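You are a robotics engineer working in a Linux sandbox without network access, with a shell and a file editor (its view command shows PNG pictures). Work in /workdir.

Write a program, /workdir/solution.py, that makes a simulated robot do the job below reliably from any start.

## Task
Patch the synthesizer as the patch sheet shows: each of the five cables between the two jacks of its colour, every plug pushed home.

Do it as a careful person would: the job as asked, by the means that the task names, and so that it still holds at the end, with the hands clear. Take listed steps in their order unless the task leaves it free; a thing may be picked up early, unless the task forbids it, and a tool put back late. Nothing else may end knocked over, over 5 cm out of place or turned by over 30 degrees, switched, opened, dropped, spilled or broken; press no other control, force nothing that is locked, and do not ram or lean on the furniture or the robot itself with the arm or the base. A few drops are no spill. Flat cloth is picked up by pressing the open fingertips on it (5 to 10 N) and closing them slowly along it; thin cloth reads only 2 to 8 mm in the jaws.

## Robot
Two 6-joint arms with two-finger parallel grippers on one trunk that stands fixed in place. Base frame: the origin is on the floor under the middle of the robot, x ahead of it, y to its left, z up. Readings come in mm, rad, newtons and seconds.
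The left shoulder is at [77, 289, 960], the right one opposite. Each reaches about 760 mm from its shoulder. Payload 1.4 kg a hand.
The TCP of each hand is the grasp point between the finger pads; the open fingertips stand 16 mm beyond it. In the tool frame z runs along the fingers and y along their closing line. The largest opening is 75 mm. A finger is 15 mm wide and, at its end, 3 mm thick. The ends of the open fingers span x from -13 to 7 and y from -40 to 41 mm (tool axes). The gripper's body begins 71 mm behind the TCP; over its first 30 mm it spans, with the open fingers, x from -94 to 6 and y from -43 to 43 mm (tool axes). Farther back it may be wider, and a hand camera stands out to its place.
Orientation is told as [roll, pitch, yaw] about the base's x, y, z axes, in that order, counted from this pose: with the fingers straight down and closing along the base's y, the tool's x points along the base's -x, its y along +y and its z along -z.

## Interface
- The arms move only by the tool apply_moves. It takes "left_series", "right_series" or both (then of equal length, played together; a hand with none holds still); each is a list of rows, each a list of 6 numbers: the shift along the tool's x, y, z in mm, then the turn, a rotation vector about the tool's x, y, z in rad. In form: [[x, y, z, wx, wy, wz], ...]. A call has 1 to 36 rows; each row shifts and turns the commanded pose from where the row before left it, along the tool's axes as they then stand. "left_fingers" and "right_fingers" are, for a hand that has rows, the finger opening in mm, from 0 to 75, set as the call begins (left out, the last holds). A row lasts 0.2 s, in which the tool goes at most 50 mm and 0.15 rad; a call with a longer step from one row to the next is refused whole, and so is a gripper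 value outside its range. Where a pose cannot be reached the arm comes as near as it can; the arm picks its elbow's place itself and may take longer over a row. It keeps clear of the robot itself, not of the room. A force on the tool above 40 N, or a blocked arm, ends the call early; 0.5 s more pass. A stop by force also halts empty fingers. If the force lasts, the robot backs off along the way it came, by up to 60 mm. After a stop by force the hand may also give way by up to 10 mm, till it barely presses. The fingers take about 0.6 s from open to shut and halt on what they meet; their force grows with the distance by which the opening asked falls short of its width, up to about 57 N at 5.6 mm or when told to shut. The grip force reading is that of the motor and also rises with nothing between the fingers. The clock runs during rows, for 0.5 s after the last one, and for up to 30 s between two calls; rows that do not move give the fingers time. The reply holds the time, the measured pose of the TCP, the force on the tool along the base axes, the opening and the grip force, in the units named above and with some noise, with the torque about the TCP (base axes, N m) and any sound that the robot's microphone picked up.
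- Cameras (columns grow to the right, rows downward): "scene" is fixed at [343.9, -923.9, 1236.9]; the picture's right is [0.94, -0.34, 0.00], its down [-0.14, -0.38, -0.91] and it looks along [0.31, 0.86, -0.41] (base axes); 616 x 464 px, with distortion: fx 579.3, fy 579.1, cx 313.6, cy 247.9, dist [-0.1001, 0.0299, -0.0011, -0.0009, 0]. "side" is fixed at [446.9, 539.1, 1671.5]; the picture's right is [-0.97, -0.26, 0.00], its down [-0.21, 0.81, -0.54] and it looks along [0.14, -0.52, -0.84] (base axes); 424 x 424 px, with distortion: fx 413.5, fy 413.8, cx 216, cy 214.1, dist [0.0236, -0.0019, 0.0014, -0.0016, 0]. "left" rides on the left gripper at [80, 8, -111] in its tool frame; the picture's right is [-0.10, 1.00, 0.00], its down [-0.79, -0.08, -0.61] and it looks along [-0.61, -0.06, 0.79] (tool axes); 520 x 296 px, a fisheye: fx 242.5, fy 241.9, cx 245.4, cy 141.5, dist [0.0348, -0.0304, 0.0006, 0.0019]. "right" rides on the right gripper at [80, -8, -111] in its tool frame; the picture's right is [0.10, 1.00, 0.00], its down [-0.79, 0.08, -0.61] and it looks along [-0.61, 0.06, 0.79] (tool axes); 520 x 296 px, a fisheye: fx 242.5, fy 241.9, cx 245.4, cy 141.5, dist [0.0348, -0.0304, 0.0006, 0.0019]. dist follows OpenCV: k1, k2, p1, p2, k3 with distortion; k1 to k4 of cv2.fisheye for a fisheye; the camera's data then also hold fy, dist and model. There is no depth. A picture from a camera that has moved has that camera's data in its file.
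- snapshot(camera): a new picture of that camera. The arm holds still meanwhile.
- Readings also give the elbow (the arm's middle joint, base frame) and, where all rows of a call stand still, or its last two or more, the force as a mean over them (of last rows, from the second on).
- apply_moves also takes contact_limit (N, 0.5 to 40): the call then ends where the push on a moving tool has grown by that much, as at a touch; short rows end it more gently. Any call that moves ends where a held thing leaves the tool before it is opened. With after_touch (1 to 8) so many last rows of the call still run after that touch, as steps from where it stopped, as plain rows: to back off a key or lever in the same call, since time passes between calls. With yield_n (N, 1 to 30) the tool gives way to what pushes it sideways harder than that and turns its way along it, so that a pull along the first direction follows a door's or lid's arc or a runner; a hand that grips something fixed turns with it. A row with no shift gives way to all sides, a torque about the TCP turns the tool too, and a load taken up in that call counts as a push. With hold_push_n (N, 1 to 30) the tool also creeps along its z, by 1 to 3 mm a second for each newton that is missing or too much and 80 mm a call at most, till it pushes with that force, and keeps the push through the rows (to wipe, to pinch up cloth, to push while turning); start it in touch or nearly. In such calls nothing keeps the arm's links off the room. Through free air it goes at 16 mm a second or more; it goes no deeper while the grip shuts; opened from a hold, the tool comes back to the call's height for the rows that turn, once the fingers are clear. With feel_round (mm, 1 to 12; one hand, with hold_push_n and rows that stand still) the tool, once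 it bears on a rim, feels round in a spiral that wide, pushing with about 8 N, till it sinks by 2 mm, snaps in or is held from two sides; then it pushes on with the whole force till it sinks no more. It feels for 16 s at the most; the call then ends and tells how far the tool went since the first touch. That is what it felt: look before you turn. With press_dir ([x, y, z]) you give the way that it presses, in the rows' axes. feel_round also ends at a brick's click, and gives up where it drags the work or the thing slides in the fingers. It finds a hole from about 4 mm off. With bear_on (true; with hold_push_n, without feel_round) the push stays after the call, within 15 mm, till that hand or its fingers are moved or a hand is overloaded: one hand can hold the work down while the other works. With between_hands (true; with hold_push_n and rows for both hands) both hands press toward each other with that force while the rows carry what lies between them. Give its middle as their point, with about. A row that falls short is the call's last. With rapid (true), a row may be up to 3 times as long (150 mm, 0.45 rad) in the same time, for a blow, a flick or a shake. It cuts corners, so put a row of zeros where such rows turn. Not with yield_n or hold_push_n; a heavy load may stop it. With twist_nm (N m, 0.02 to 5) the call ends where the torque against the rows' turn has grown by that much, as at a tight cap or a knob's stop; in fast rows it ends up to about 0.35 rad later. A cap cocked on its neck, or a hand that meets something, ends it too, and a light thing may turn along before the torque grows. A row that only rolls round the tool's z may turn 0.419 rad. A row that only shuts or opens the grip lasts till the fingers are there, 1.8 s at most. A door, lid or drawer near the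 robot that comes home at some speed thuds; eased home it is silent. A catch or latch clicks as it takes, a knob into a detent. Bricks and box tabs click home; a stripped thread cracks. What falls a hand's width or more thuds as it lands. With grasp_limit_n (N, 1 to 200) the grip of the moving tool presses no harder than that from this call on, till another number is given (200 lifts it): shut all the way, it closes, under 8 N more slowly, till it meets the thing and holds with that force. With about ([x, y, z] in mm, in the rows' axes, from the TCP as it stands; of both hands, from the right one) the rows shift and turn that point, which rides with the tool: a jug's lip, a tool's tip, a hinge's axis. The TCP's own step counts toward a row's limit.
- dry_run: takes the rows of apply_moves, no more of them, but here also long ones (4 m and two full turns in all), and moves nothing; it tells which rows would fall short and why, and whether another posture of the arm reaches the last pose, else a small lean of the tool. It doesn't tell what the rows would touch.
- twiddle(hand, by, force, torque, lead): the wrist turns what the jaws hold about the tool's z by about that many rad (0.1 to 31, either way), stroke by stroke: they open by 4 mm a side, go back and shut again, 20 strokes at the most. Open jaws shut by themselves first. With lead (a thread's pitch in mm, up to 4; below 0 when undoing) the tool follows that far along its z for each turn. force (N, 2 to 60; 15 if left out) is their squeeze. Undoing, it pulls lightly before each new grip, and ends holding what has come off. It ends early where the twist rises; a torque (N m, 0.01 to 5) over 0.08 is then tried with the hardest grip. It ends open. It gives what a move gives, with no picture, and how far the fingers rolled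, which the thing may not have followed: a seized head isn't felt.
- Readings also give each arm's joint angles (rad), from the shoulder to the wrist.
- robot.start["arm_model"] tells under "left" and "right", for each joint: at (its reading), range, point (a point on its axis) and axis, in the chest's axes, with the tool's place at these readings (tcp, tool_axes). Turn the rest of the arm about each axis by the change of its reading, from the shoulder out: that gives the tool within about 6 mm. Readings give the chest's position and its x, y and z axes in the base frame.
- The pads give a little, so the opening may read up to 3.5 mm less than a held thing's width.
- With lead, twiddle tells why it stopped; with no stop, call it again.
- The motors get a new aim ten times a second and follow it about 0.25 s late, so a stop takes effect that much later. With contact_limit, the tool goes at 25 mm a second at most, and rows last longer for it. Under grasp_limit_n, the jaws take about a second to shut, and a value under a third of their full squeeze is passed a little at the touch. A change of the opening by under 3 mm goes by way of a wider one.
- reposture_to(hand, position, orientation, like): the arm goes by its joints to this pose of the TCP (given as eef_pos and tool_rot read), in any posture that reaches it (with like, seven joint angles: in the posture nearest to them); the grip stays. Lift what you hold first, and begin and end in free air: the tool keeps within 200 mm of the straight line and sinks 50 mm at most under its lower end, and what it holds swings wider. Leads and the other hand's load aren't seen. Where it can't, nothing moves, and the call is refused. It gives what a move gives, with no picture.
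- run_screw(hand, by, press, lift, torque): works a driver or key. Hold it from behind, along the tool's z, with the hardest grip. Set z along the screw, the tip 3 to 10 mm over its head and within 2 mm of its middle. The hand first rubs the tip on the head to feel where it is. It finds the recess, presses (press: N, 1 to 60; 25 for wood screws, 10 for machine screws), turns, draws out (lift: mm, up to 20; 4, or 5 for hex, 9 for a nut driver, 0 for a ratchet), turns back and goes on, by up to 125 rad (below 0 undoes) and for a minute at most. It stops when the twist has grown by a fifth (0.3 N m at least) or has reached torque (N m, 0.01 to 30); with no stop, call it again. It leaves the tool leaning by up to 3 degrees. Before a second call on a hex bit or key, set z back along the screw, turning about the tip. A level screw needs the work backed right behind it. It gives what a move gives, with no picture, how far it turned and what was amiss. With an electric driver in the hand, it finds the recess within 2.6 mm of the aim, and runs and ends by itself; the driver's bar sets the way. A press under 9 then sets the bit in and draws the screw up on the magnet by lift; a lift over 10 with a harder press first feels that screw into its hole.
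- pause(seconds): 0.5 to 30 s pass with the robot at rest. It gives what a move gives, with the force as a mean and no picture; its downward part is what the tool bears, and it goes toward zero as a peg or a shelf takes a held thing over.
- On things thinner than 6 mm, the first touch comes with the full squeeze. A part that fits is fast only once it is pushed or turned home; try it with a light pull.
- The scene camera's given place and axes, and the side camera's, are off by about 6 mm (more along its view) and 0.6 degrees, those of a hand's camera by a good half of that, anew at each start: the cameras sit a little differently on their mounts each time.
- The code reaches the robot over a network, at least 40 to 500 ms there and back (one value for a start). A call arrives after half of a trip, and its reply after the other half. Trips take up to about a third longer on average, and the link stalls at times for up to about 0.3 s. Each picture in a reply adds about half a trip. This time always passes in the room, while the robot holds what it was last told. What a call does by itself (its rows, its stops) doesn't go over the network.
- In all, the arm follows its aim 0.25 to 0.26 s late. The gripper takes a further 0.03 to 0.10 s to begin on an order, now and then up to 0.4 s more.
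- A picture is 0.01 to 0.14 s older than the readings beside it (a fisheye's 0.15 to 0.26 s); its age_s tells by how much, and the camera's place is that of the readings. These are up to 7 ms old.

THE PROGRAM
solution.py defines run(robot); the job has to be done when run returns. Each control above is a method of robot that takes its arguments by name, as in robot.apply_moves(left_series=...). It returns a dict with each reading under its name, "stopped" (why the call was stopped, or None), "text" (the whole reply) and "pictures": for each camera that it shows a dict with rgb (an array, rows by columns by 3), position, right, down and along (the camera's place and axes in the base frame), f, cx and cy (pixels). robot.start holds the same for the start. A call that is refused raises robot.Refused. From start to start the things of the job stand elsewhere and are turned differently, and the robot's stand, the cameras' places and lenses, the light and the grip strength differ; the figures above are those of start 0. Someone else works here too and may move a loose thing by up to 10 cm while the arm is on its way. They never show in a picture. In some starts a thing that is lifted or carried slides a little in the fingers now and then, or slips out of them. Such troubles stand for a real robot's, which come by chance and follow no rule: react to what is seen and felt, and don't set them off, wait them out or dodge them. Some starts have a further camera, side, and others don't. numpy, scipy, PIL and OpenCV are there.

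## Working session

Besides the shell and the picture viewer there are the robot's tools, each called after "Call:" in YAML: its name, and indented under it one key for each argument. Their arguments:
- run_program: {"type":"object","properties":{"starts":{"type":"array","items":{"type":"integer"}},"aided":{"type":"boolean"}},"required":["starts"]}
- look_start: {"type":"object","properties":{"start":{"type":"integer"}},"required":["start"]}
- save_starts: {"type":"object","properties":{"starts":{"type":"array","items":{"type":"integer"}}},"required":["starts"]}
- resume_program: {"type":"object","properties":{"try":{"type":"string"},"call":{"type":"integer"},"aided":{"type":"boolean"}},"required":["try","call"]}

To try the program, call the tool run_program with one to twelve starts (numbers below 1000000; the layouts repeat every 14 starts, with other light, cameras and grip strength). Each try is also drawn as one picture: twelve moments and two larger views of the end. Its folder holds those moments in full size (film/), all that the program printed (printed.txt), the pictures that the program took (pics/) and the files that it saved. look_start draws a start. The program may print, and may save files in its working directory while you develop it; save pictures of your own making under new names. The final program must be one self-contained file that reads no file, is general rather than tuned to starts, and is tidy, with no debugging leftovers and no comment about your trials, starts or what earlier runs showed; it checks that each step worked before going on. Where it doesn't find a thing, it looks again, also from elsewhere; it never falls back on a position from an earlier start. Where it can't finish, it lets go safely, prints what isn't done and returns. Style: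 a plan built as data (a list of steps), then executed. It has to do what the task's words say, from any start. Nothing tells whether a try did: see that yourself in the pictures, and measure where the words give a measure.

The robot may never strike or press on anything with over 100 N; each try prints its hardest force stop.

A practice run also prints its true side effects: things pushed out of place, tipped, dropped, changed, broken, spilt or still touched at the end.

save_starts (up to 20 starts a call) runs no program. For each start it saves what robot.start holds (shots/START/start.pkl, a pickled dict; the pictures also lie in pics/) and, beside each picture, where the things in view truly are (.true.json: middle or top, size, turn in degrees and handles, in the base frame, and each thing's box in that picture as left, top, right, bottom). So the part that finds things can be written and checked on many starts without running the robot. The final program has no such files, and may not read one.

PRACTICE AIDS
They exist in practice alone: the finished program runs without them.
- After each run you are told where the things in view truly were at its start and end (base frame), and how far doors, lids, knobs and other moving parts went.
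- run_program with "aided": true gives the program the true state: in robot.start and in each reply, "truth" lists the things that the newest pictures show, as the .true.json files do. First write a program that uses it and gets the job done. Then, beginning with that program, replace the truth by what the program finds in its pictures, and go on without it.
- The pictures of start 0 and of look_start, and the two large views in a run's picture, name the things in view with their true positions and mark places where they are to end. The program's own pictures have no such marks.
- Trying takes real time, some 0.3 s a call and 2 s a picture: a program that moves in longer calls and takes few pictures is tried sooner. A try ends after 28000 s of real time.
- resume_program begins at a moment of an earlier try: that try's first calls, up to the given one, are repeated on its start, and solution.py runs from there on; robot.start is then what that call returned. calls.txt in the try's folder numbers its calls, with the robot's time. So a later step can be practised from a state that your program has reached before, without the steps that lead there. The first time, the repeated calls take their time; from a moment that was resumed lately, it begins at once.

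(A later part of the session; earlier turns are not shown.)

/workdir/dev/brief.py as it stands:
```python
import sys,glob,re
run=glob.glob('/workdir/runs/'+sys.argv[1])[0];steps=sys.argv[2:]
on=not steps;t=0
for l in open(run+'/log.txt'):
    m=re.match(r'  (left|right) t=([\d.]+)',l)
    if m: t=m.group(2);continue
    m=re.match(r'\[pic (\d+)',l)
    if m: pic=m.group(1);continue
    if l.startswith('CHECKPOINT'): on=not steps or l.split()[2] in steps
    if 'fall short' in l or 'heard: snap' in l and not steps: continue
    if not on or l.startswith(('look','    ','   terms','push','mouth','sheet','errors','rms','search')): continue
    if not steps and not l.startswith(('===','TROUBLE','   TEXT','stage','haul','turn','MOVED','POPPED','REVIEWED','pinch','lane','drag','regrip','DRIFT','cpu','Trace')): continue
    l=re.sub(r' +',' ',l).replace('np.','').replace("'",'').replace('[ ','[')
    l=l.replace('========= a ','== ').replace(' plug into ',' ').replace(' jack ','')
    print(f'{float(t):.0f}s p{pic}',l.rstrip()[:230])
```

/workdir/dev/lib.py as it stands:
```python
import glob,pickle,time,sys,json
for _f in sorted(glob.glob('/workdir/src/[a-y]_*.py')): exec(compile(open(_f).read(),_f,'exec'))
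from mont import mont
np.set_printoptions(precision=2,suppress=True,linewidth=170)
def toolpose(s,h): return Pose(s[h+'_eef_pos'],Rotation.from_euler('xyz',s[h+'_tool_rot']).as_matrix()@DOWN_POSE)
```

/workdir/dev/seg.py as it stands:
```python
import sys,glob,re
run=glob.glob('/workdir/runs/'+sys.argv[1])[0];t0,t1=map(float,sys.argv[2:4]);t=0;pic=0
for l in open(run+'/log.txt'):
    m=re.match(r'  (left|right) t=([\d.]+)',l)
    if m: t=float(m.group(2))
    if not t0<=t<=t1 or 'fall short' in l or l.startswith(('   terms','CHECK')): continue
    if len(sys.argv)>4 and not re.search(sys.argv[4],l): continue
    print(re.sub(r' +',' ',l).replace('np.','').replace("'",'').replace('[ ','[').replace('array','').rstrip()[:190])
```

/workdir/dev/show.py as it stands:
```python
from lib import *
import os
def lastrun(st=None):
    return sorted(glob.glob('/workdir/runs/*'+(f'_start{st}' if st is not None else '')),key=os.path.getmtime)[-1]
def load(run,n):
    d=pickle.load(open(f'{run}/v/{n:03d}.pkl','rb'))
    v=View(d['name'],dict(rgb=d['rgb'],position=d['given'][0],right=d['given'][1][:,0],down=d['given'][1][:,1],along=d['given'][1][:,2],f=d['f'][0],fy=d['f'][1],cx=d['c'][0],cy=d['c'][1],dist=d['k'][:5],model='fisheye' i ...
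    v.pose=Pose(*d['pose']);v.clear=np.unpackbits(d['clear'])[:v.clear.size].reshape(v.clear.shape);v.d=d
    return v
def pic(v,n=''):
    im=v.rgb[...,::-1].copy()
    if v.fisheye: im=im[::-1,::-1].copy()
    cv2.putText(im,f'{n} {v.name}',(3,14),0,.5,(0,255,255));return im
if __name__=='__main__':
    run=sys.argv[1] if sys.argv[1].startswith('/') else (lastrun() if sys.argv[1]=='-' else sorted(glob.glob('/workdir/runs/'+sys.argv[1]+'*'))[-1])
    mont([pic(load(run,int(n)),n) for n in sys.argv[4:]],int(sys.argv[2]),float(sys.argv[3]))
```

Call:
run_program:
  starts: [3010,3012,3013,3014,3015,3017,3018,3019,3020,3021,3022,3023]

```text
start 3010: the program ran to its end; ended at 1347 s after 672 calls; force stops 0; side effects: none; picture: runs/028_start3010/film.png
truly, at the start (base frame, mm): red patch cable middle [582.0, 330.0, 746.0]; red patch plug middle [473.0, 352.0, 750.0], turned -90.0 degrees; red patch plug middle [473.0, 308.0, 750.0], turned -90.0 degrees; yellow patch cable middle [582.0, 235.0, 746.0]; yellow patch plug middle [473.0, 257.0, 750.0], turned -90.0 degrees; yellow patch plug middle [473.0, 213.0, 750.0], turned -90.0 degrees; green patch cable middle [582.0, -245.0, 746.0]; green patch plug middle [473.0, -223.0, 750.0], turned -90.0 degrees; green patch plug middle [473.0, -267.0, 750.0], turned -90.0 degrees; blue patch cable middle [582.0, -340.0, 746.0]; blue patch plug middle [473.0, -318.0, 750.0], turned -90.0 degrees; blue patch plug middle [473.0, -362.0, 750.0], turned -90.0 degrees; purple patch cable middle [713.0, 24.0, 746.0]; purple patch plug middle [691.0, -85.0, 750.0], turned 0.0 degrees; purple patch plug middle [735.0, -85.0, 750.0], turned 0.0 degrees; desk synthesizer middle [528.0, -5.0, 777.0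], turned -90.0 degrees
truly, at the end (base frame, mm): red patch cable middle [523.0, 96.0, 869.0]; red patch plug middle [480.0, 19.0, 806.0], turned -141.0 degrees; red patch plug middle [526.0, 66.0, 806.0], turned -82.0 degrees; yellow patch cable middle [536.0, 155.0, 886.0]; yellow patch plug middle [480.0, 115.0, 807.0], turned -157.0 degrees; yellow patch plug middle [526.0, 114.0, 807.0], turned -99.0 degrees; green patch cable middle [501.0, -104.0, 881.0]; green patch plug middle [525.0, -77.0, 806.0], turned -87.0 degrees; green patch plug middle [480.0, -30.0, 806.0], turned -53.0 degrees; blue patch cable middle [546.0, -85.0, 879.0]; blue patch plug middle [480.0, -77.0, 806.0], turned -88.0 degrees; blue patch plug middle [526.0, -30.0, 807.0], turned -63.0 degrees; purple patch cable middle [499.0, -81.0, 882.0]; purple patch plug middle [526.0, 19.0, 806.0], turned 145.0 degrees; purple patch plug middle [479.0, -125.0, 806.0], turned -85.0 degrees
All plugs are home.

start 3012: the program ran to its end; ended at 1109 s after 638 calls; force stops 0; side effects: none; picture: runs/028_start3012/film.png
truly, at the start (base frame, mm): red patch cable middle [579.0, 285.0, 746.0]; red patch plug middle [470.0, 307.0, 750.0], turned -90.0 degrees; red patch plug middle [470.0, 263.0, 750.0], turned -90.0 degrees; yellow patch cable middle [579.0, 190.0, 746.0]; yellow patch plug middle [470.0, 212.0, 750.0], turned -90.0 degrees; yellow patch plug middle [470.0, 168.0, 750.0], turned -90.0 degrees; green patch cable middle [579.0, -290.0, 746.0]; green patch plug middle [470.0, -268.0, 750.0], turned -90.0 degrees; green patch plug middle [470.0, -312.0, 750.0], turned -90.0 degrees; blue patch cable middle [579.0, -385.0, 746.0]; blue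 patch plug middle [470.0, -363.0, 750.0], turned -90.0 degrees; blue patch plug middle [470.0, -407.0, 750.0], turned -90.0 degrees; purple patch cable middle [710.0, -21.0, 746.0]; purple patch plug middle [688.0, -130.0, 750.0], turned 0.0 degrees; purple patch plug middle [732.0, -130.0, 750.0], turned 0.0 degrees; desk synthesizer middle [525.0, -50.0, 777.0], turned -90.0 degrees
truly, at the end (base frame, mm): red patch cable middle [519.0, 22.0, 902.0]; red patch plug middle [477.0, -26.0, 806.0], turned -111.0 degrees; red patch plug middle [523.0, 22.0, 806.0], turned -92.0 degrees; yellow patch cable middle [514.0, 53.0, 907.0]; yellow patch plug middle [477.0, 70.0, 806.0], turned -147.0 degrees; yellow patch plug middle [523.0, 70.0, 806.0], turned -100.0 degrees; green patch cable middle [502.0, -153.0, 873.0]; green patch plug middle [523.0, -122.0, 806.0], turned -88.0 degrees; green patch plug middle [477.0, -74.0, 806.0], turned -57.0 degrees; blue patch cable middle [546.0, -133.0, 870.0]; blue patch plug middle [477.0, -122.0, 807.0], turned -104.0 degrees; blue patch plug middle [523.0, -74.0, 806.0], turned -61.0 degrees; purple patch cable middle [546.0, -110.0, 874.0]; purple patch plug middle [477.0, -170.0, 807.0], turned -60.0 degrees; purple patch plug middle [523.0, -26.0, 806.0], turned -51.0 degrees
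All plugs are home.

start 3013: the program ran to its end; ended at 1584 s after 855 calls; force stops 0; side effects: none; picture: runs/028_start3013/film.png
truly, at the start (base frame, mm): red patch cable middle [578.0, 291.0, 746.0]; red patch plug middle [469.0, 314.0, 750.0], turned -90.0 degrees; red patch plug middle [469.0, 270.0, 750.0], turned -90.0 degrees; yellow patch cable middle [578.0, 196.0, 746.0]; yellow patch plug middle [469.0, 219.0, 750.0], turned -90.0 degrees; yellow patch plug middle [469.0, 175.0, 750.0], turned -90.0 degrees; green patch cable middle [575.0, -283.0, 746.0]; green patch plug middle [466.0, -261.0, 750.0], turned -90.0 degrees; green patch plug middle [466.0, -305.0, 750.0], turned -90.0 degrees; blue patch cable middle [574.0, -379.0, 746.0]; blue patch plug middle [466.0, -356.0, 750.0], turned -90.0 degrees; blue patch plug middle [466.0, -400.0, 750.0], turned -90.0 degrees; purple patch cable middle [708.0, -16.0, 746.0]; purple patch plug middle [685.0, -125.0, 750.0], turned 0.0 degrees; purple patch plug middle [729.0, -125.0, 750.0], turned 0.0 degrees; desk synthesizer middle [522.0, -44.0, 777.0], turned -90.0 degrees
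truly, at the end (base frame, mm): red patch cable middle [515.0, 16.0, 906.0]; red patch plug middle [473.0, -19.0, 806.0], turned -132.0 degrees; red patch plug middle [519.0, 28.0, 806.0], turned -99.0 degrees; yellow patch cable middle [516.0, 56.0, 904.0]; yellow patch plug middle [473.0, 77.0, 807.0], turned -154.0 degrees; yellow patch plug middle [519.0, 76.0, 806.0], turned -100.0 degrees; green patch cable middle [491.0, -137.0, 890.0]; green patch plug middle [519.0, -115.0, 807.0], turned -89.0 degrees; green patch plug middle [473.0, -68.0, 807.0], turned -76.0 degrees; blue patch cable middle [538.0, -127.0, 878.0]; blue patch plug middle [473.0, -115.0, 807.0], turned -107.0 degrees; blue patch plug middle [519.0, -68.0, 806.0], turned -59.0 degrees; purple patch cable middle [527.0, -105.0, 863.0]; purple patch plug middle [519.0, -19.0, 807.0], turned 7.0 degrees; purple patch plug middle [473.0, -163.0, 807.0], turned -122.0 degrees
a purple plug into IN jack 6: the plug does not show in the hand
All plugs are home.

start 3014: the program ran to its end; ended at 1205 s after 684 calls; force stops 0; side effects: none; picture: runs/028_start3014/film.png
truly, at the start (base frame, mm): red patch cable middle [572.0, 288.0, 746.0]; red patch plug middle [464.0, 308.0, 750.0], turned -89.0 degrees; red patch plug middle [464.0, 264.0, 750.0], turned -89.0 degrees; yellow patch cable middle [574.0, 193.0, 746.0]; yellow patch plug middle [465.0, 213.0, 750.0], turned -89.0 degrees; yellow patch plug middle [465.0, 169.0, 750.0], turned -89.0 degrees; green patch cable middle [581.0, -287.0, 746.0]; green patch plug middle [471.0, -267.0, 750.0], turned -89.0 degrees; green patch plug middle [472.0, -311.0, 750.0], turned -89.0 degrees; blue patch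 cable middle [582.0, -382.0, 746.0]; blue patch plug middle [473.0, -362.0, 750.0], turned -89.0 degrees; blue patch plug middle [473.0, -406.0, 750.0], turned -89.0 degrees; purple patch cable middle [708.0, -17.0, 746.0]; purple patch plug middle [687.0, -126.0, 750.0], turned 1.0 degrees; purple patch plug middle [731.0, -125.0, 750.0], turned 1.0 degrees; desk synthesizer middle [523.0, -48.0, 777.0], turned -89.0 degrees
truly, at the end (base frame, mm): red patch cable middle [508.0, 15.0, 908.0]; red patch plug middle [475.0, -24.0, 806.0], turned -98.0 degrees; red patch plug middle [520.0, 24.0, 806.0], turned -85.0 degrees; yellow patch cable middle [541.0, 118.0, 857.0]; yellow patch plug middle [474.0, 72.0, 806.0], turned -151.0 degrees; yellow patch plug middle [519.0, 72.0, 806.0], turned -83.0 degrees; green patch cable middle [508.0, -154.0, 862.0]; green patch plug middle [522.0, -120.0, 806.0], turned -90.0 degrees; green patch plug middle [476.0, -73.0, 806.0], turned -46.0 degrees; blue patch cable middle [545.0, -130.0, 873.0]; blue patch plug middle [476.0, -120.0, 806.0], turned -96.0 degrees; blue patch plug middle [521.0, -72.0, 807.0], turned -50.0 degrees; purple patch cable middle [532.0, -105.0, 877.0]; purple patch plug middle [521.0, -24.0, 806.0], turned 89.0 degrees; purple patch plug middle [477.0, -168.0, 807.0], turned 57.0 degrees
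All plugs are home.

start 3015: the program ran to its end; ended at 1764 s after 820 calls; force stops 0; side effects: none; picture: runs/028_start3015/film.png
truly, at the start (base frame, mm): red patch cable middle [571.0, 288.0, 746.0]; red patch plug middle [462.0, 308.0, 750.0], turned -89.0 degrees; red patch plug middle [463.0, 264.0, 750.0], turned -89.0 degrees; yellow patch cable middle [573.0, 193.0, 746.0]; yellow patch plug middle [464.0, 213.0, 750.0], turned -89.0 degrees; yellow patch plug middle [465.0, 169.0, 750.0], turned -89.0 degrees; green patch cable middle [583.0, -286.0, 746.0]; green patch plug middle [474.0, -267.0, 750.0], turned -89.0 degrees; green patch plug middle [475.0, -311.0, 750.0], turned -89.0 degrees; blue patch cable middle [585.0, -382.0, 746.0]; blue patch plug middle [476.0, -362.0, 750.0], turned -89.0 degrees; blue patch plug middle [477.0, -406.0, 750.0], turned -89.0 degrees; purple patch cable middle [709.0, -15.0, 746.0]; purple patch plug middle [689.0, -125.0, 750.0], turned 1.0 degrees; purple patch plug middle [733.0, -124.0, 750.0], turned 1.0 degrees; desk synthesizer middle [524.0, -48.0, 777.0], turned -89.0 degrees
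truly, at the end (base frame, mm): red patch cable middle [512.0, 4.0, 909.0]; red patch plug middle [475.0, -25.0, 806.0], turned -85.0 degrees; red patch plug middle [520.0, 24.0, 806.0], turned -98.0 degrees; yellow patch cable middle [532.0, 122.0, 867.0]; yellow patch plug middle [473.0, 71.0, 806.0], turned -141.0 degrees; yellow patch plug middle [519.0, 72.0, 807.0], turned -81.0 degrees; green patch cable middle [529.0, -154.0, 845.0]; green patch plug middle [523.0, -120.0, 806.0], turned -90.0 degrees; green patch plug middle [476.0, -73.0, 807.0], turned -45.0 degrees; blue patch cable middle [548.0, -141.0, 842.0]; blue patch plug middle [477.0, -121.0, 806.0], turned -105.0 degrees; blue patch plug middle [522.0, -72.0, 806.0], turned -55.0 degrees; purple patch cable middle [549.0, -110.0, 867.0]; purple patch plug middle [521.0, -24.0, 806.0], turned -171.0 degrees; purple patch plug middle [478.0, -169.0, 807.0], turned -41.0 degrees
a green plug into IN jack 4: the plug has slipped
a green plug into IN jack 4: the plug does not stand in its jack
a green plug into IN jack 4: the plug's body is not in the jaws (they read 0.0 mm)
a yellow plug into IN jack 1: the plug has slipped
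a yellow plug into IN jack 1: the plug does not stand in its jack
All plugs are home.

start 3017: the program ran to its end; ended at 1132 s after 637 calls; force stops 0; side effects: none; picture: runs/028_start3017/film.png
truly, at the start (base frame, mm): red patch cable middle [579.0, 285.0, 746.0]; red patch plug middle [470.0, 307.0, 750.0], turned -90.0 degrees; red patch plug middle [470.0, 263.0, 750.0], turned -90.0 degrees; yellow patch cable middle [579.0, 190.0, 746.0]; yellow patch plug middle [470.0, 212.0, 750.0], turned -90.0 degrees; yellow patch plug middle [470.0, 168.0, 750.0], turned -90.0 degrees; green patch cable middle [579.0, -290.0, 746.0]; green patch plug middle [470.0, -268.0, 750.0], turned -90.0 degrees; green patch plug middle [470.0, -312.0, 750.0], turned -90.0 degrees; blue patch cable middle [579.0, -385.0, 746.0]; blue patch plug middle [470.0, -363.0, 750.0], turned -90.0 degrees; blue patch plug middle [470.0, -407.0, 750.0], turned -90.0 degrees; purple patch cable middle [710.0, -21.0, 746.0]; purple patch plug middle [688.0, -130.0, 750.0], turned 0.0 degrees; purple patch plug middle [732.0, -130.0, 750.0], turned 0.0 degrees
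truly, at the end (base frame, mm): red patch cable middle [513.0, 8.0, 909.0]; red patch plug middle [477.0, -26.0, 807.0], turned -94.0 degrees; red patch plug middle [523.0, 22.0, 807.0], turned -87.0 degrees; yellow patch cable middle [537.0, 119.0, 870.0]; yellow patch plug middle [477.0, 70.0, 806.0], turned -142.0 degrees; yellow patch plug middle [523.0, 70.0, 806.0], turned -82.0 degrees; green patch cable middle [508.0, -155.0, 866.0]; green patch plug middle [523.0, -122.0, 806.0], turned -82.0 degrees; green patch plug middle [477.0, -75.0, 806.0], turned -44.0 degrees; blue patch cable middle [547.0, -132.0, 867.0]; blue patch plug middle [477.0, -122.0, 806.0], turned -102.0 degrees; blue patch plug middle [523.0, -74.0, 806.0], turned -53.0 degrees; purple patch cable middle [546.0, -115.0, 868.0]; purple patch plug middle [477.0, -170.0, 806.0], turned -71.0 degrees; purple patch plug middle [523.0, -26.0, 806.0], turned -52.0 degrees
All plugs are home.

start 3018: the program ran to its end; ended at 1934 s after 930 calls; force stops 0; side effects: none; picture: runs/028_start3018/film.png
truly, at the start (base frame, mm): red patch cable middle [737.0, 301.0, 746.0]; red patch plug middle [675.0, 393.0, 750.0], turned -134.0 degrees; red patch plug middle [644.0, 361.0, 750.0], turned -134.0 degrees; yellow patch cable middle [671.0, 233.0, 746.0]; yellow patch plug middle [608.0, 325.0, 750.0], turned -134.0 degrees; yellow patch plug middle [578.0, 293.0, 750.0], turned -134.0 degrees; green patch cable middle [337.0, -111.0, 746.0]; green patch plug middle [274.0, -20.0, 750.0], turned -134.0 degrees; green patch plug middle [244.0, -51.0, 750.0], turned -134.0 degrees; blue patch cable middle [271.0, -179.0, 746.0]; blue patch plug middle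 [208.0, -88.0, 750.0], turned -134.0 degrees; blue patch plug middle [177.0, -119.0, 750.0], turned -134.0 degrees; purple patch cable middle [618.0, -10.0, 746.0]; purple patch plug middle [527.0, -72.0, 750.0], turned -44.0 degrees; purple patch plug middle [558.0, -103.0, 750.0], turned -44.0 degrees; desk synthesizer middle [465.0, 99.0, 777.0], turned -134.0 degrees
truly, at the end (base frame, mm): red patch cable middle [390.0, 37.0, 845.0]; red patch plug middle [448.0, 149.0, 806.0], turned -136.0 degrees; red patch plug middle [301.0, 2.0, 752.0], turned -138.0 degrees; yellow patch cable middle [584.0, 213.0, 883.0]; yellow patch plug middle [515.0, 218.0, 807.0], turned 162.0 degrees; yellow patch plug middle [547.0, 186.0, 806.0], turned -138.0 degrees; green patch cable middle [377.0, 54.0, 847.0]; green patch plug middle [414.0, 48.0, 806.0], turned -134.0 degrees; green patch plug middle [414.0, 115.0, 807.0], turned -67.0 degrees; blue patch cable middle [399.0, 22.0, 846.0]; blue patch plug middle [381.0, 80.0, 806.0], turned -107.0 degrees; blue patch plug middle [447.0, 83.0, 807.0], turned -150.0 degrees; purple patch cable middle [443.0, 48.0, 850.0]; purple patch plug middle [481.0, 117.0, 806.0], turned 66.0 degrees; purple patch plug middle [348.0, 46.0, 806.0], turned 52.0 degrees; desk synthesizer middle [465.0, 98.0, 777.0], turned -134.0 degrees
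a purple plug into IN jack 6: the plug does not go home

start 3019: the program ran to its end; ended at 1412 s after 720 calls; force stops 0; side effects: none; picture: runs/028_start3019/film.png
truly, at the start (base frame, mm): red patch cable middle [577.0, 288.0, 746.0]; red patch plug middle [468.0, 309.0, 750.0], turned -89.0 degrees; red patch plug middle [469.0, 265.0, 750.0], turned -89.0 degrees; yellow patch cable middle [579.0, 193.0, 746.0]; yellow patch plug middle [469.0, 213.0, 750.0], turned -89.0 degrees; yellow patch plug middle [470.0, 170.0, 750.0], turned -89.0 degrees; green patch cable middle [585.0, -286.0, 746.0]; green patch plug middle [476.0, -266.0, 750.0], turned -89.0 degrees; green patch plug middle [477.0, -310.0, 750.0], turned -89.0 degrees; blue patch cable middle [587.0, -382.0, 746.0]; blue patch plug middle [478.0, -361.0, 750.0], turned -89.0 degrees; blue patch plug middle [478.0, -405.0, 750.0], turned -89.0 degrees; purple patch cable middle [713.0, -16.0, 746.0]; purple patch plug middle [692.0, -125.0, 750.0], turned 1.0 degrees; purple patch plug middle [736.0, -125.0, 750.0], turned 1.0 degrees; desk synthesizer middle [528.0, -48.0, 777.0], turned -89.0 degrees
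truly, at the end (base frame, mm): red patch cable middle [517.0, 7.0, 909.0]; red patch plug middle [480.0, -24.0, 806.0], turned -80.0 degrees; red patch plug middle [525.0, 24.0, 806.0], turned -94.0 degrees; yellow patch cable middle [541.0, 121.0, 864.0]; yellow patch plug middle [478.0, 72.0, 806.0], turned -152.0 degrees; yellow patch plug middle [524.0, 72.0, 806.0], turned -78.0 degrees; green patch cable middle [499.0, -141.0, 889.0]; green patch plug middle [527.0, -119.0, 806.0], turned -93.0 degrees; green patch plug middle [480.0, -72.0, 807.0], turned -61.0 degrees; blue patch cable middle [548.0, -128.0, 878.0]; blue patch plug middle [481.0, -120.0, 806.0], turned -95.0 degrees; blue patch plug middle [526.0, -72.0, 806.0], turned -66.0 degrees; purple patch cable middle [547.0, -115.0, 874.0]; purple patch plug middle [482.0, -168.0, 806.0], turned 10.0 degrees; purple patch plug middle [526.0, -23.0, 806.0], turned 10.0 degrees
All plugs are home.

start 3020: the program ran to its end; ended at 1297 s after 624 calls; force stops 0; side effects: none; picture: runs/028_start3020/film.png
truly, at the start (base frame, mm): red patch cable middle [562.0, 393.0, 746.0]; red patch plug middle [452.0, 409.0, 750.0], turned -87.0 degrees; red patch plug middle [455.0, 365.0, 750.0], turned -87.0 degrees; yellow patch cable middle [568.0, 299.0, 746.0]; yellow patch plug middle [458.0, 314.0, 750.0], turned -87.0 degrees; yellow patch plug middle [460.0, 270.0, 750.0], turned -87.0 degrees; green patch cable middle [595.0, -180.0, 746.0]; green patch plug middle [485.0, -165.0, 750.0], turned -87.0 degrees; green patch plug middle [488.0, -209.0, 750.0], turned -87.0 degrees; blue patch cable middle [600.0, -275.0, 746.0]; blue patch plug middle [491.0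, -260.0, 750.0], turned -87.0 degrees; blue patch plug middle [493.0, -304.0, 750.0], turned -87.0 degrees; purple patch cable middle [711.0, 95.0, 746.0]; purple patch plug middle [695.0, -14.0, 750.0], turned 3.0 degrees; purple patch plug middle [739.0, -12.0, 750.0], turned 3.0 degrees
truly, at the end (base frame, mm): red patch cable middle [518.0, 154.0, 878.0]; red patch plug middle [479.0, 77.0, 806.0], turned -104.0 degrees; red patch plug middle [521.0, 128.0, 806.0], turned -83.0 degrees; yellow patch cable middle [524.0, 202.0, 898.0]; yellow patch plug middle [473.0, 173.0, 806.0], turned -141.0 degrees; yellow patch plug middle [518.0, 175.0, 806.0], turned -95.0 degrees; green patch cable middle [499.0, -28.0, 899.0]; green patch plug middle [530.0, -16.0, 807.0], turned -89.0 degrees; green patch plug middle [481.0, 29.0, 807.0], turned -61.0 degrees; blue patch cable middle [547.0, -17.0, 889.0]; blue patch plug middle [484.0, -19.0, 807.0], turned -87.0 degrees; blue patch plug middle [527.0, 32.0, 806.0], turned -61.0 degrees; purple patch cable middle [502.0, -5.0, 886.0]; purple patch plug middle [524.0, 80.0, 806.0], turned -170.0 degrees; purple patch plug middle [487.0, -66.0, 807.0], turned 27.0 degrees
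All plugs are home.

start 3021: the program ran to its end; ended at 1460 s after 759 calls; force stops 0; side effects: none; picture: runs/028_start3021/film.png
truly, at the start (base frame, mm): red patch cable middle [579.0, 185.0, 746.0]; red patch plug middle [470.0, 207.0, 750.0], turned -90.0 degrees; red patch plug middle [470.0, 163.0, 750.0], turned -90.0 degrees; yellow patch cable middle [579.0, 90.0, 746.0]; yellow patch plug middle [470.0, 112.0, 750.0], turned -90.0 degrees; yellow patch plug middle [470.0, 68.0, 750.0], turned -90.0 degrees; green patch cable middle [579.0, -390.0, 746.0]; green patch plug middle [470.0, -368.0, 750.0], turned -90.0 degrees; green patch plug middle [470.0, -412.0, 750.0], turned -90.0 degrees; blue patch cable middle [579.0, -485.0, 746.0]; blue patch plug middle [470.0, -463.0, 750.0], turned -90.0 degrees; blue patch plug middle [470.0, -507.0, 750.0], turned -90.0 degrees; purple patch cable middle [710.0, -121.0, 746.0]; purple patch plug middle [688.0, -230.0, 750.0], turned 0.0 degrees; purple patch plug middle [732.0, -230.0, 750.0], turned 0.0 degrees; desk synthesizer middle [525.0, -150.0, 777.0], turned -90.0 degrees
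truly, at the end (base frame, mm): red patch cable middle [507.0, -75.0, 904.0]; red patch plug middle [477.0, -126.0, 807.0], turned -78.0 degrees; red patch plug middle [523.0, -78.0, 806.0], turned -91.0 degrees; yellow patch cable middle [522.0, -22.0, 908.0]; yellow patch plug middle [523.0, -30.0, 806.0], turned -80.0 degrees; yellow patch plug middle [477.0, -30.0, 806.0], turned 31.0 degrees; green patch cable middle [499.0, -240.0, 893.0]; green patch plug middle [523.0, -222.0, 806.0], turned -95.0 degrees; green patch plug middle [477.0, -174.0, 807.0], turned -67.0 degrees; blue patch cable middle [546.0, -227.0, 877.0]; blue patch plug middle [477.0, -222.0, 806.0], turned -74.0 degrees; blue patch plug middle [523.0, -174.0, 806.0], turned -72.0 degrees; purple patch cable middle [496.0, -199.0, 827.0]; purple patch plug middle [523.0, -126.0, 806.0], turned -149.0 degrees; purple patch plug middle [477.0, -270.0, 806.0], turned -32.0 degrees; desk synthesizer middle [525.0, -150.0, 777.0], turned -90.0 degrees
All plugs are home.

start 3022: the program ran to its end; ended at 2031 s after 870 calls; force stops 0; side effects: synth tipped; synth on the floor; patch red a on the floor; synth was pushed out of place; picture: runs/028_start3022/film.png
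truly, at the start (base frame, mm): red patch cable middle [269.0, 182.0, 746.0]; red patch plug middle [176.0, 121.0, 750.0], turned -45.0 degrees; red patch plug middle [207.0, 90.0, 750.0], turned -45.0 degrees; yellow patch cable middle [336.0, 115.0, 746.0]; yellow patch plug middle [244.0, 54.0, 750.0], turned -45.0 degrees; yellow patch plug middle [275.0, 23.0, 750.0], turned -45.0 degrees; green patch cable middle [675.0, -224.0, 746.0]; green patch plug middle [583.0, -286.0, 750.0], turned -45.0 degrees; green patch plug middle [614.0, -317.0, 750.0], turned -45.0 degrees; blue patch cable middle [742.0, -291.0, 746.0]; blue patch plug middle [650.0, -353.0, 750.0], turned -45.0 degrees; blue patch plug middle [681.0, -384.0, 750.0], turned -45.0 degrees; purple patch cable middle [578.0, 59.0, 746.0]; purple patch plug middle [639.0, -34.0, 750.0], turned 45.0 degrees; purple patch plug middle [671.0, -3.0, 750.0], turned 45.0 degrees; desk synthesizer middle [468.0, -93.0, 777.0], turned -45.0 degrees
truly, at the end (base frame, mm): red patch cable middle [168.0, -333.0, 145.0]; red patch plug middle [121.0, -423.0, 9.0], turned -53.0 degrees; red patch plug middle [234.0, -256.0, 243.0], turned 132.0 degrees; yellow patch cable middle [187.0, -315.0, 247.0]; yellow patch plug middle [201.0, -224.0, 291.0], turned 135.0 degrees; yellow patch plug middle [234.0, -255.0, 292.0], turned 128.0 degrees; green patch cable middle [532.0, -241.0, 765.0]; green patch plug middle [589.0, -212.0, 750.0], turned -116.0 degrees; green patch plug middle [457.0, -181.0, 750.0], turned -83.0 degrees; blue patch cable middle [187.0, -319.0, 85.0]; blue patch plug middle [200.0, -224.0, 100.0], turned -39.0 degrees; blue patch plug middle [234.0, -256.0, 148.0], turned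 -41.0 degrees; purple patch cable middle [388.0, 152.0, 750.0]; purple patch plug middle [339.0, 95.0, 752.0], turned 64.0 degrees; purple patch plug middle [283.0, 127.0, 750.0], turned 130.0 degrees; teal band t-shirt middle [448.0, 478.0, 771.0], its own corners (two of the hem, then the upper outer ends) [[391.0, 423.0, 737.0], [435.0, 481.0, 737.0], [546.0, 447.0, 736.0], [350.0, 499.0, 736.0]], the middle of its top edge [515.0, 528.0, 740.0], 19% lying open
a purple plug into OUT jack 3: no hand gets at a purple plug
a purple plug into OUT jack 3: no hand gets at a purple plug
a purple plug into OUT jack 3: the plug does not show in the hand
a green plug into IN jack 4: the plug does not stand in its jack
a green plug into IN jack 4: the plug does not show in the hand
a green plug into IN jack 4: the plug does not show in the hand

start 3023: the program ran to its end; ended at 1086 s after 619 calls; force stops 0; side effects: none; picture: runs/028_start3023/film.png
truly, at the start (base frame, mm): red patch cable middle [579.0, 285.0, 746.0]; red patch plug middle [470.0, 307.0, 750.0], turned -90.0 degrees; red patch plug middle [470.0, 263.0, 750.0], turned -90.0 degrees; yellow patch cable middle [579.0, 190.0, 746.0]; yellow patch plug middle [470.0, 212.0, 750.0], turned -90.0 degrees; yellow patch plug middle [470.0, 168.0, 750.0], turned -90.0 degrees; green patch cable middle [579.0, -290.0, 746.0]; green patch plug middle [470.0, -268.0, 750.0], turned -90.0 degrees; green patch plug middle [470.0, -312.0, 750.0], turned -90.0 degrees; blue patch cable middle [579.0, -385.0, 746.0]; blue patch plug middle [470.0, -363.0, 750.0], turned -90.0 degrees; blue patch plug middle [470.0, -407.0, 750.0], turned -90.0 degrees; purple patch cable middle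 [710.0, -21.0, 746.0]; purple patch plug middle [688.0, -130.0, 750.0], turned 0.0 degrees; purple patch plug middle [732.0, -130.0, 750.0], turned 0.0 degrees; desk synthesizer middle [525.0, -50.0, 777.0], turned -90.0 degrees
truly, at the end (base frame, mm): red patch cable middle [498.0, 38.0, 897.0]; red patch plug middle [477.0, -26.0, 806.0], turned -82.0 degrees; red patch plug middle [523.0, 22.0, 807.0], turned -67.0 degrees; yellow patch cable middle [541.0, 118.0, 864.0]; yellow patch plug middle [477.0, 70.0, 807.0], turned -145.0 degrees; yellow patch plug middle [523.0, 70.0, 806.0], turned -92.0 degrees; green patch cable middle [509.0, -152.0, 873.0]; green patch plug middle [523.0, -122.0, 806.0], turned -89.0 degrees; green patch plug middle [477.0, -74.0, 806.0], turned -52.0 degrees; blue patch cable middle [541.0, -133.0, 880.0]; blue patch plug middle [477.0, -122.0, 806.0], turned -101.0 degrees; blue patch plug middle [523.0, -74.0, 806.0], turned -63.0 degrees; purple patch cable middle [502.0, -82.0, 836.0]; purple patch plug middle [523.0, -26.0, 806.0], turned -117.0 degrees; purple patch plug middle [477.0, -170.0, 807.0], turned 142.0 degrees
the purple cable out from behind the synthesizer: the right arm was stopped: stopped in row 17 (right hand): the held thing left the tool; the commanded pose is now the measured one
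All plugs are home.
```

```bash
cd /workdir; python dev/brief.py 028_start3022 | cut -c1-230 | head -80
```

```text
104s p18 ========= the purple cable out from behind the synthesizer
104s p18 == green OUT5
248s p26 == blue IN5
372s p32 == blue OUT4
461s p38 regrip 0 [0.3 -1.1 -0.3] 10.5
471s p38 == green IN4
600s p44 regrip 0 [0. -0.3 -1.5] 10.3
608s p44 == purple IN6
641s p47 haul right at [-47.7 -312.7 -27.2] heading -45 rise 60 roll 0 lean 70 room 58 other [1.7 -263.3] cost 10.7
641s p47 haul right at [-47.7 -312.7 -27.2] heading -45 rise 60 roll 0 lean 70 room 58 other [1.7 -263.3] cost 10.7
705s p48 == purple IN6
863s p55 == purple OUT3
902s p60 TROUBLE no hand gets at a purple plug
915s p60 == yellow OUT1
1003s p66 == yellow IN1
1123s p74 regrip 0 [0.8 -0.5 -0.5] 10.7
1133s p74 == purple OUT3
1172s p78 TROUBLE no hand gets at a purple plug
1185s p78 == red OUT2
1246s p83  TEXT [left hand out of reach, approached as far as the arm can: row 1 (row 1: the arm would meet the other arm; short by 3.0 mm and 0.0 rad)]
1324s p87 regrip 0 [-0.5 -0.4 1.3] 10.7
1342s p87 regrip 0 [-0.4 0.1 0.5] 10.7
1356s p87 == purple OUT3
1392s p89 regrip 0 [-0.1 0.9 -1.6] 10.7
1392s p89 haul right at [37. 229. -36.8] heading 0 rise 30 roll 0 lean 60 room 22 other [37. 299.] cost 8.3
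1399s p89  TEXT [heard: pop]
1432s p89 == purple OUT3
1517s p95 DRIFT (float64(81.79767958134937), float64(0.9004908088226102)) 26
1517s p95 MOVED [-44.7 -68.5 -0.9 -0. 0. -0.5]
1521s p95  TEXT [heard: pop, pop]
1528s p96 DRIFT (float64(68.21963472947421), float64(15.70041106799533)) 7
1535s p97 DRIFT (float64(112.39664576879937), float64(38.60304341165946)) 8
1550s p98  TEXT [heard: thud, thud, thud, thud]
1590s p103 TROUBLE the plug does not show in the hand
1615s p103 haul left at [-23. 253. -40.9] heading -0 rise 20 roll 0 lean 60 room 35 other [-23. 323.] cost 6.3
1688s p107 POPPED [(IN, 0), (IN, 3)] {(IN, 0): 99.0, (IN, 3): 99.0, (IN, 4): 99.0, (OUT, 0): 99.0, (OUT, 1): 99.0, (OUT, 3): 99.0, (OUT, 4): 99.0}
1688s p107 == green IN4
1692s p108 DRIFT (float64(94.11760669029866), float64(6.627580501074027)) 5
1711s p110 TROUBLE the plug does not stand in its
1718s p110 == green IN4
1727s p112 DRIFT (float64(97.24181197310757), float64(4.140375397541667)) 5
1735s p114 DRIFT (float64(126.63694593486198), float64(16.509891138751573)) 5
1742s p115 DRIFT (float64(86.06444244390173), float64(31.895031244188683)) 7
1775s p118 DRIFT (float64(149.65008245916985), float64(8.414113944757814)) 5
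1857s p125 TROUBLE the plug does not show in the hand
1895s p125 == green IN4
1991s p133 TROUBLE the plug does not show in the hand
2031s p133 cpu 295.918358054
```

View /workdir/runs/028_start3022/film.png

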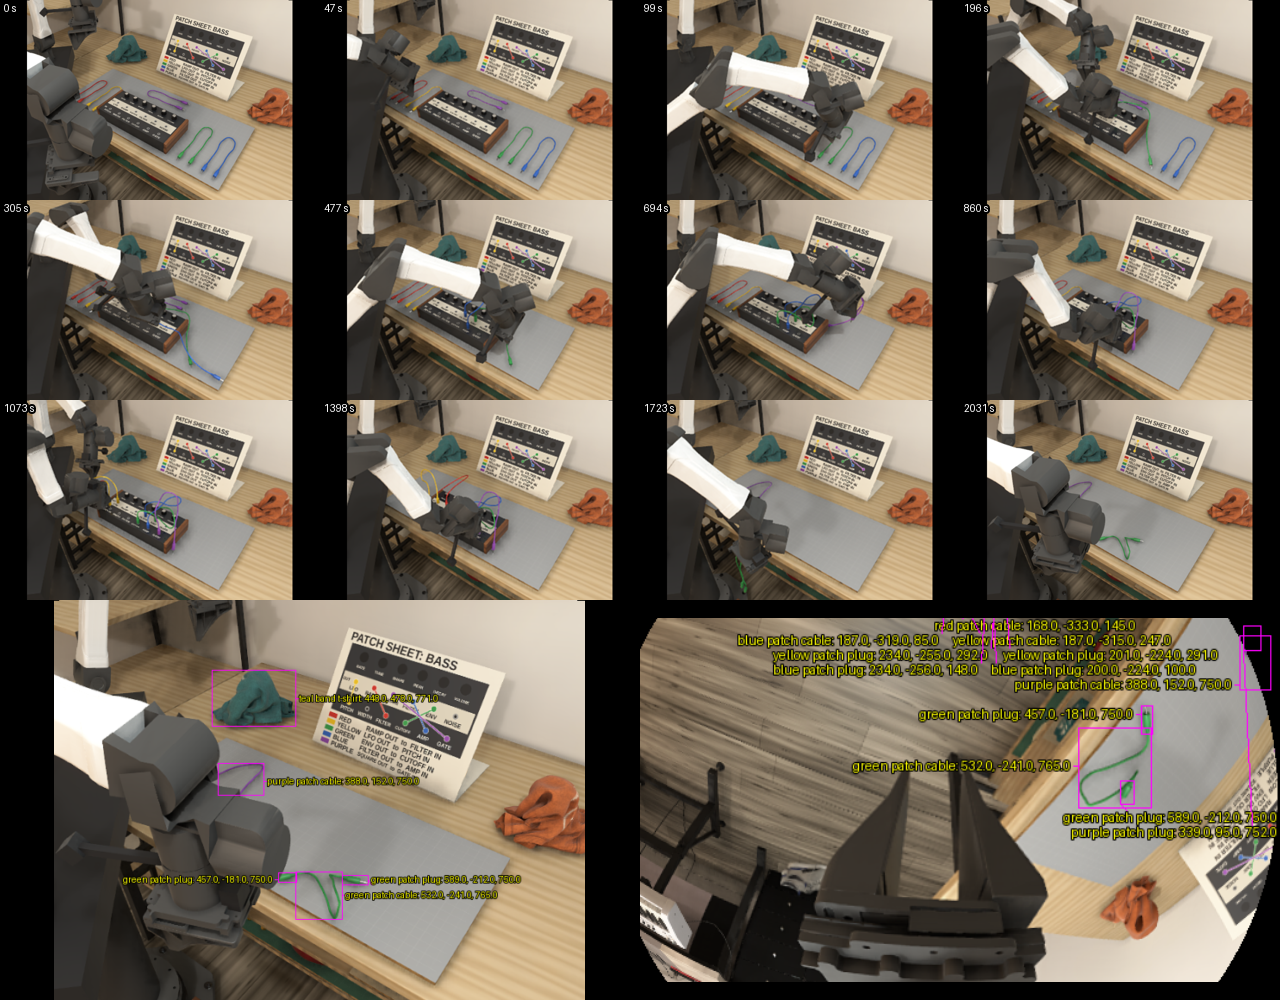

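```bash
cd /workdir; python dev/seg.py 028_start3022 1430 1552 | cut -c1-250 | grep -v "^    purple" | head -90
```

```text
 right t=1430.2 rows=5 at=[332.2 96.5 772.7] err=[0.8 1.9 -2.3] F=[0.8 1.8 -0.4] w=19.7 {grasp_limit_n: 200, right_fingers: 20.0} g=0.0
 right t=1432.0 rows=5 at=[320.3 82.6 806. ] err=[1.2 -0.6 -3.8] F=[0.7 1.5 -1.4] w=19.7 {} g=0.0
========= a purple plug into OUT jack 3
brushing route 19
 right t=1439.6 rows=25 at=[322.6 -455.7 983. ] err=[2.7 4.4 -4.2] F=[-1. 1.3 -1.2] w=19.7 {} g=0.1
 left t=1446.1 rows=26 at=[242.2 117.7 858.6] err=[-3.1 -1.1 1.4] F=[0.4 0. 0.2] w=19.7 {} g=0.0
 left t=1447.8 rows=3 at=[243. 117.9 858.5] err=[-2.3 -1. 1.3] F=[-0.3 1.3 1. ] w=0.0 {left_fingers: 0.0} g=41.8
[pic 90 left]
look left (11, ([-0.6, 0.8, 0.2, 0.1, -0.1, -0.1]))
 left t=1456.1 rows=28 at=[273.4 88.5 856.4] err=[-2. -0.4 -0.8] F=[-0.1 -0.4 0.4] w=0.0 {} g=41.2
[pic 91 left]
look left (27, ([0.1, 1.6, 1. , -0.2, 0.1, 0.2]))
 purple at [45. 231.9 -45.5] heading 4 rise -0 evidence 1.29
 purple at [2.8 394.3 -45.6] heading 40 rise 0 evidence 0.80
 left t=1462.7 rows=18 at=[220.2 217.7 857.5] err=[1.1 0.8 0.2] F=[-0.1 0. -0.7] w=0.0 {} g=42.0
[pic 92 left]
look left (16, ([0.4, 0.9, -4.4, 0.2, 0.2, 0.2]))
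 purple at [44.6 232.6 -44. ] heading 2 rise -7 evidence 2.33
 purple at [3.1 397.1 -53.4] heading 39 rise 0 evidence 1.67
LYING purple [[44.6 232.6 -44. ] head -43 rise -7 ev 2.3, [3.1 397.1 -53.4] head -6 rise 0 ev 1.7] TRUE []
grasp left lean 70 roll 0 skew 12 bite 6.0 direct True cost 4.4 room 7.7 open 30.0 deeper 0.6 clutter 4/215
grasp left lean 65 roll -15 skew -12 bite 3.8 direct True cost 5.2 room 10.9 open 30.0 deeper 0.0 clutter 0/0
 left t=1473.7 rows=29 at=[361.4 109.3 799. ] err=[0.8 1.1 1.1] F=[-1.8 1.4 0.7] w=30.0 {left_fingers: 30.0} g=0.1
[pic 93 left]
refit by [-4.6 1.2 1.1] turn -1 evidence 0.95 [1. 1. 0. 1.]
 left t=1476.2 rows=6 at=[338.1 104.8 769.9] err=[-2. -0.5 0.2] F=[2.4 -0.5 -0.9] w=30.0 {} g=0.2
 left t=1478.2 rows=6 at=[341.1 103.7 761. ] err=[-2. -1.2 5.4] F=[3.1 -0.9 5.8] w=29.8 {} g=0.1
set down off by [4.1 -0.9 -1.4 -0.3 -0.7 0.1]
 left t=1481.7 rows=7 at=[339.5 105.3 761.2] err=[-3.6 0.5 5.6] F=[-1.3 2.1 3.9] w=10.9 {grasp_limit_n: 10, left_fingers: 0.0} g=13.3
 left t=1483.5 rows=5 at=[353.4 106.8 798.3] err=[0.7 -1.4 -0.7] F=[-0.6 -0.5 -1.1] w=10.5 {grasp_limit_n: 200} g=54.3
mouth turn -14.999999999999998 1.9887666762023777
brushing route 20
 left t=1492.2 rows=43 at=[441.7 -80.6 957.3] err=[0.8 0.4 84.8] F=[-0.2 -0.9 -0.8] w=10.5 {} g=53.8
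 left t=1494.4 rows=43 at=[442.6 -80.1 873.2] err=[1.4 1.2 1.6] F=[-1. 3.3 0.5] w=10.5 {} g=54.4
 left t=1496.6 rows=7 at=[441.9 -81.4 851. ] err=[0.6 -0. 3.4] F=[0.1 -0.4 0.2] w=10.5 {} g=54.3
 right t=1501.0 rows=15 at=[567.6 -229.3 896.5] err=[-1.9 -2.2 -0.8] F=[-2.8 -1. 0.2] w=19.7 {} g=0.1
 right t=1507.2 rows=3 at=[567.1 -228. 895.4] err=[-2.3 -0.9 -1.9] F=[1.5 -0.2 -0.1] w=3.1 {right_fingers: 0.0} g=22.8
[pic 94 right]
look right (26, ([0.3, 0.4, -0. , -0. , -0.1, -0. ]))
hold [27.6 1. 25.4] was [29.3 0. 19.9] lean 56.0 side -0.4 [True_] from [-157.2 -170.8 153.1]
 right t=1516.9 rows=25 at=[360.9 -284.7 932. ] err=[0.2 0.7 -5.3] F=[-1.4 -0.7 -0.5] w=2.9 {} g=20.8
[pic 95 right]
DRIFT (float64(81.79767958134937), float64(0.9004908088226102)) 26
MOVED [-44.7 -68.5 -0.9 -0. 0. -0.5]
look right (26, ([0. , 0. , -0.9, -0.3, 0.2, 0. ]))
hold [38.5 -2. 28.7] was [27.6 1. 25.4] lean 59.8 side -1.1 [False_, True_] from [-233.6 -109.8 152.7]
 left t=1521.4 rows=7 at=[440.9 -82.6 887.8] err=[-0.4 -1.1 0.1] F=[-1.1 2.7 1. ] w=10.5 {} g=54.5
 TEXT [heard: pop, pop]
 right t=1528.5 rows=28 at=[568.3 -291.6 934.8] err=[-3.1 -2.1 -2.4] F=[-1.8 -0.4 0.3] w=2.7 {} g=19.7
[pic 96 right]
DRIFT (float64(68.21963472947421), float64(15.70041106799533)) 7
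no view 2.5
 right t=1535.2 rows=12 at=[451.9 -290. 982.2] err=[0.4 -0.6 -5.2] F=[2.1 -0.2 0.7] w=2.7 {} g=20.0
[pic 97 right]
DRIFT (float64(112.39664576879937), float64(38.60304341165946)) 8
no view 2.5
 right t=1543.7 rows=18 at=[331.2 -289.5 938. ] err=[-0.2 0. 0.8] F=[-0.5 0.1 0.4] w=2.7 {} g=20.0
[pic 98 right]
look right None
no view 2.5
mouth turn 0.0 1.57025373025653
 right t=1550.5 rows=21 at=[320.7 -460.8 984.3] err=[0.7 -0.9 -2.9] F=[0.3 0.2 0.5] w=2.7 {} g=20.2
 TEXT [heard: thud, thud, thud, thud]
```

```bash
cd /workdir; python dev/seg.py 028_start3022 608 905 'LYING|grasp|refit|set down|TROUBLE|=====|relay|stage|haul|mouth|hold \[|no view|PIN|enter|brush' | cut -c1-230 | head -60; python dev/show.py 028_start3022 3 1.25 90 91 92 93 94 95 96 97 98
```

```text
========= a purple plug into IN jack 6
LYING purple [[163.8 -75.9 -45.6] head 91 rise -0 ev 2.0, [207.6 -75.3 -45.6] head 90 rise -0 ev 1.7] TRUE []
grasp right lean 65 roll -10 skew 12 bite 4.5 direct True cost 6.7 room 2.5 open 30.0 deeper 0.0 clutter 0/212
grasp right lean 70 roll -35 skew 0 bite 1.0 direct False cost 10.9 room 6.5 open 28.0 deeper 0.0 clutter 0/208
relay right at [32.3 -4.8 190.9] back [-0. -1. 0.1] to 60 helper lean 135 turn -90 q [5. 21. 108. -8. 52. 61.] [4. 29. 94. 9. 60. 52.] [-33. 34. 73. 22. -23. -7.] cost 5.3 of 21
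grasp left lean -40 roll 0 skew 0 bite 6.0 direct False cost 15.0 room 10.9 open 28.0 deeper 0.0 clutter 0/212
grasp right lean 70 roll -20 skew 0 bite 3.1 direct False cost 14.7 room 15.1 open 28.0 deeper 0.0 clutter 0/212
haul right at [-47.7 -312.7 -27.2] heading -45 rise 60 roll 0 lean 70 room 58 other [1.7 -263.3] cost 10.7
grasp left lean -40 roll 0 skew 0 bite 6.0 direct False cost 15.0 room 11.1 open 28.0 deeper 0.0 clutter 0/208
grasp right lean 70 roll -35 skew 0 bite 1.0 direct False cost 16.3 room 6.5 open 28.0 deeper 0.0 clutter 0/208
haul right at [-47.7 -312.7 -27.2] heading -45 rise 60 roll 0 lean 70 room 58 other [1.7 -263.3] cost 10.7
brushing route 47
refit by [1.9 -1.4 1. ] turn -1 evidence 0.96 [1. 1. 0. 1.]
set down off by [-2.1 -1.6 0.2 -0.8 0.1 -0.3]
 right t=671.0 rows=7 at=[627.2 -30.4 763.6] err=[6.1 -0.9 8.6] F=[-3.7 -1. 5.2] w=11.1 {grasp_limit_n: 10, right_fingers: 0.0} g=9.1
 right t=673.0 rows=6 at=[609.8 -29.5 794.2] err=[-0.8 -1. -6.5] F=[3.3 2. -0.2] w=10.5 {grasp_limit_n: 200} g=47.2
brushing route 18
set down off by [-1.5 0. -1.2 -0.1 0.2 -0.2]
 right t=703.1 rows=5 at=[646.9 -348.5 782.2] err=[0.3 -1.6 -1. ] F=[-0.5 0. 1.6] w=19.5 {grasp_limit_n: 200, right_fingers: 20.0} g=0.1
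========= a purple plug into IN jack 6
LYING purple [[-44.1 -318. -44.2] head -49 rise -8 ev 2.2] TRUE []
grasp right lean 130 roll 0 skew 0 bite 6.0 direct False cost 8.9 room 40.2 open 28.0 deeper 0.6 clutter 0/49
relay right at [-43.6 -48.4 193.9] back [-0.2 -1. -0.1] to 60 helper lean 150 turn -90 q [22. -6. 128. 2. -30. 86.] [-7. 26. 91. 42. 55. 49.] [-37. 46. 61. 17. -36. -26.] cost 5.3 of 18
refit by [0.6 -1.4 -0.7] turn 1 evidence 0.25 [1. 0.8 0. 0.7]
set down off by [-4.3 -0.3 -2.4 0.2 0.9 -0. ]
 right t=740.7 rows=7 at=[660.2 -352.5 759.7] err=[5.7 -3.1 6.3] F=[-3.9 1. 7.6] w=10.9 {grasp_limit_n: 10, right_fingers: 0.0} g=21.0
 right t=742.5 rows=5 at=[640.5 -350.4 788.1] err=[-1.3 -1.4 -8. ] F=[3.1 0.3 -1. ] w=10.5 {grasp_limit_n: 200} g=47.4
 left t=766.1 rows=5 at=[466.8 -160.6 986.8] err=[-2.8 0.2 4.2] F=[0.7 0.3 1.5] w=9.2 {grasp_limit_n: 200, left_fingers: 0.0} g=53.7
PIN -3.5 9.2
 left t=767.9 rows=5 at=[467.4 -160.7 987.2] err=[-2.2 0.1 4.6] F=[-2.9 1.3 -0.9] w=17.2 {grasp_limit_n: 200, left_fingers: 17.0} g=0.1
 left t=776.8 rows=5 at=[463.3 -157.2 987.8] err=[-3.6 0.7 4.3] F=[-2.8 2.6 0.2] w=2.1 {grasp_limit_n: 200, left_fingers: 0.0} g=53.5
PIN 0 2.1
 right t=778.8 rows=5 at=[478.3 -189.2 991.6] err=[-0.3 -1.7 -4.2] F=[-0.5 0.3 -0.1] w=19.5 {grasp_limit_n: 200, right_fingers: 20.0} g=0.0
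 right t=790.7 rows=5 at=[479.6 -195.3 991.7] err=[0.2 -1.4 -1.4] F=[-1.5 -0.2 -0.2] w=10.7 {grasp_limit_n: 200, right_fingers: 0.0} g=53.9
 left t=792.7 rows=5 at=[464.1 -157.2 987.8] err=[-2.9 0.7 4.3] F=[-0.6 0.4 0.2] w=20.2 {grasp_limit_n: 200, left_fingers: 20.0} g=0.1
mouth turn 0.0 1.323503954179476
hold [24. -0.3 26.7] was [28. 0. 25.8] lean 60.1 side 0.1 [True_] from [-70.5 181.8 147.2]
hold [24.5 0.2 25.7] was [24. -0.3 26.7] lean 63.3 side 0.0 [True_, True_] from [175.6 127.1 162.9]
hold [24.2 0. 25.3] was [24.5 0.2 25.7] lean 64.4 side -0.1 [True_, True_] from [175.3 126.9 162.8]
enter tip [0.4 2.5 -2.3] [-5. -2.4 9.4]
enter tip [2.2 2.9 -2.5] [-2.8 -2.7 8. ]
enter tip [0.1 0.9 -8.7] [2.1 0.5 1.9]
 right t=859.5 rows=5 at=[510.3 -219. 814.6] err=[1.8 0.4 -1.8] F=[-1. -0.2 0.9] w=19.7 {grasp_limit_n: 200, right_fingers: 20.0} g=0.0
========= a purple plug into OUT jack 3
LYING purple [] TRUE []
LYING purple [[-44. -182.8 -28. ] head 26 rise 59 ev 2.6] TRUE []
TROUBLE no hand gets at a purple plug
```

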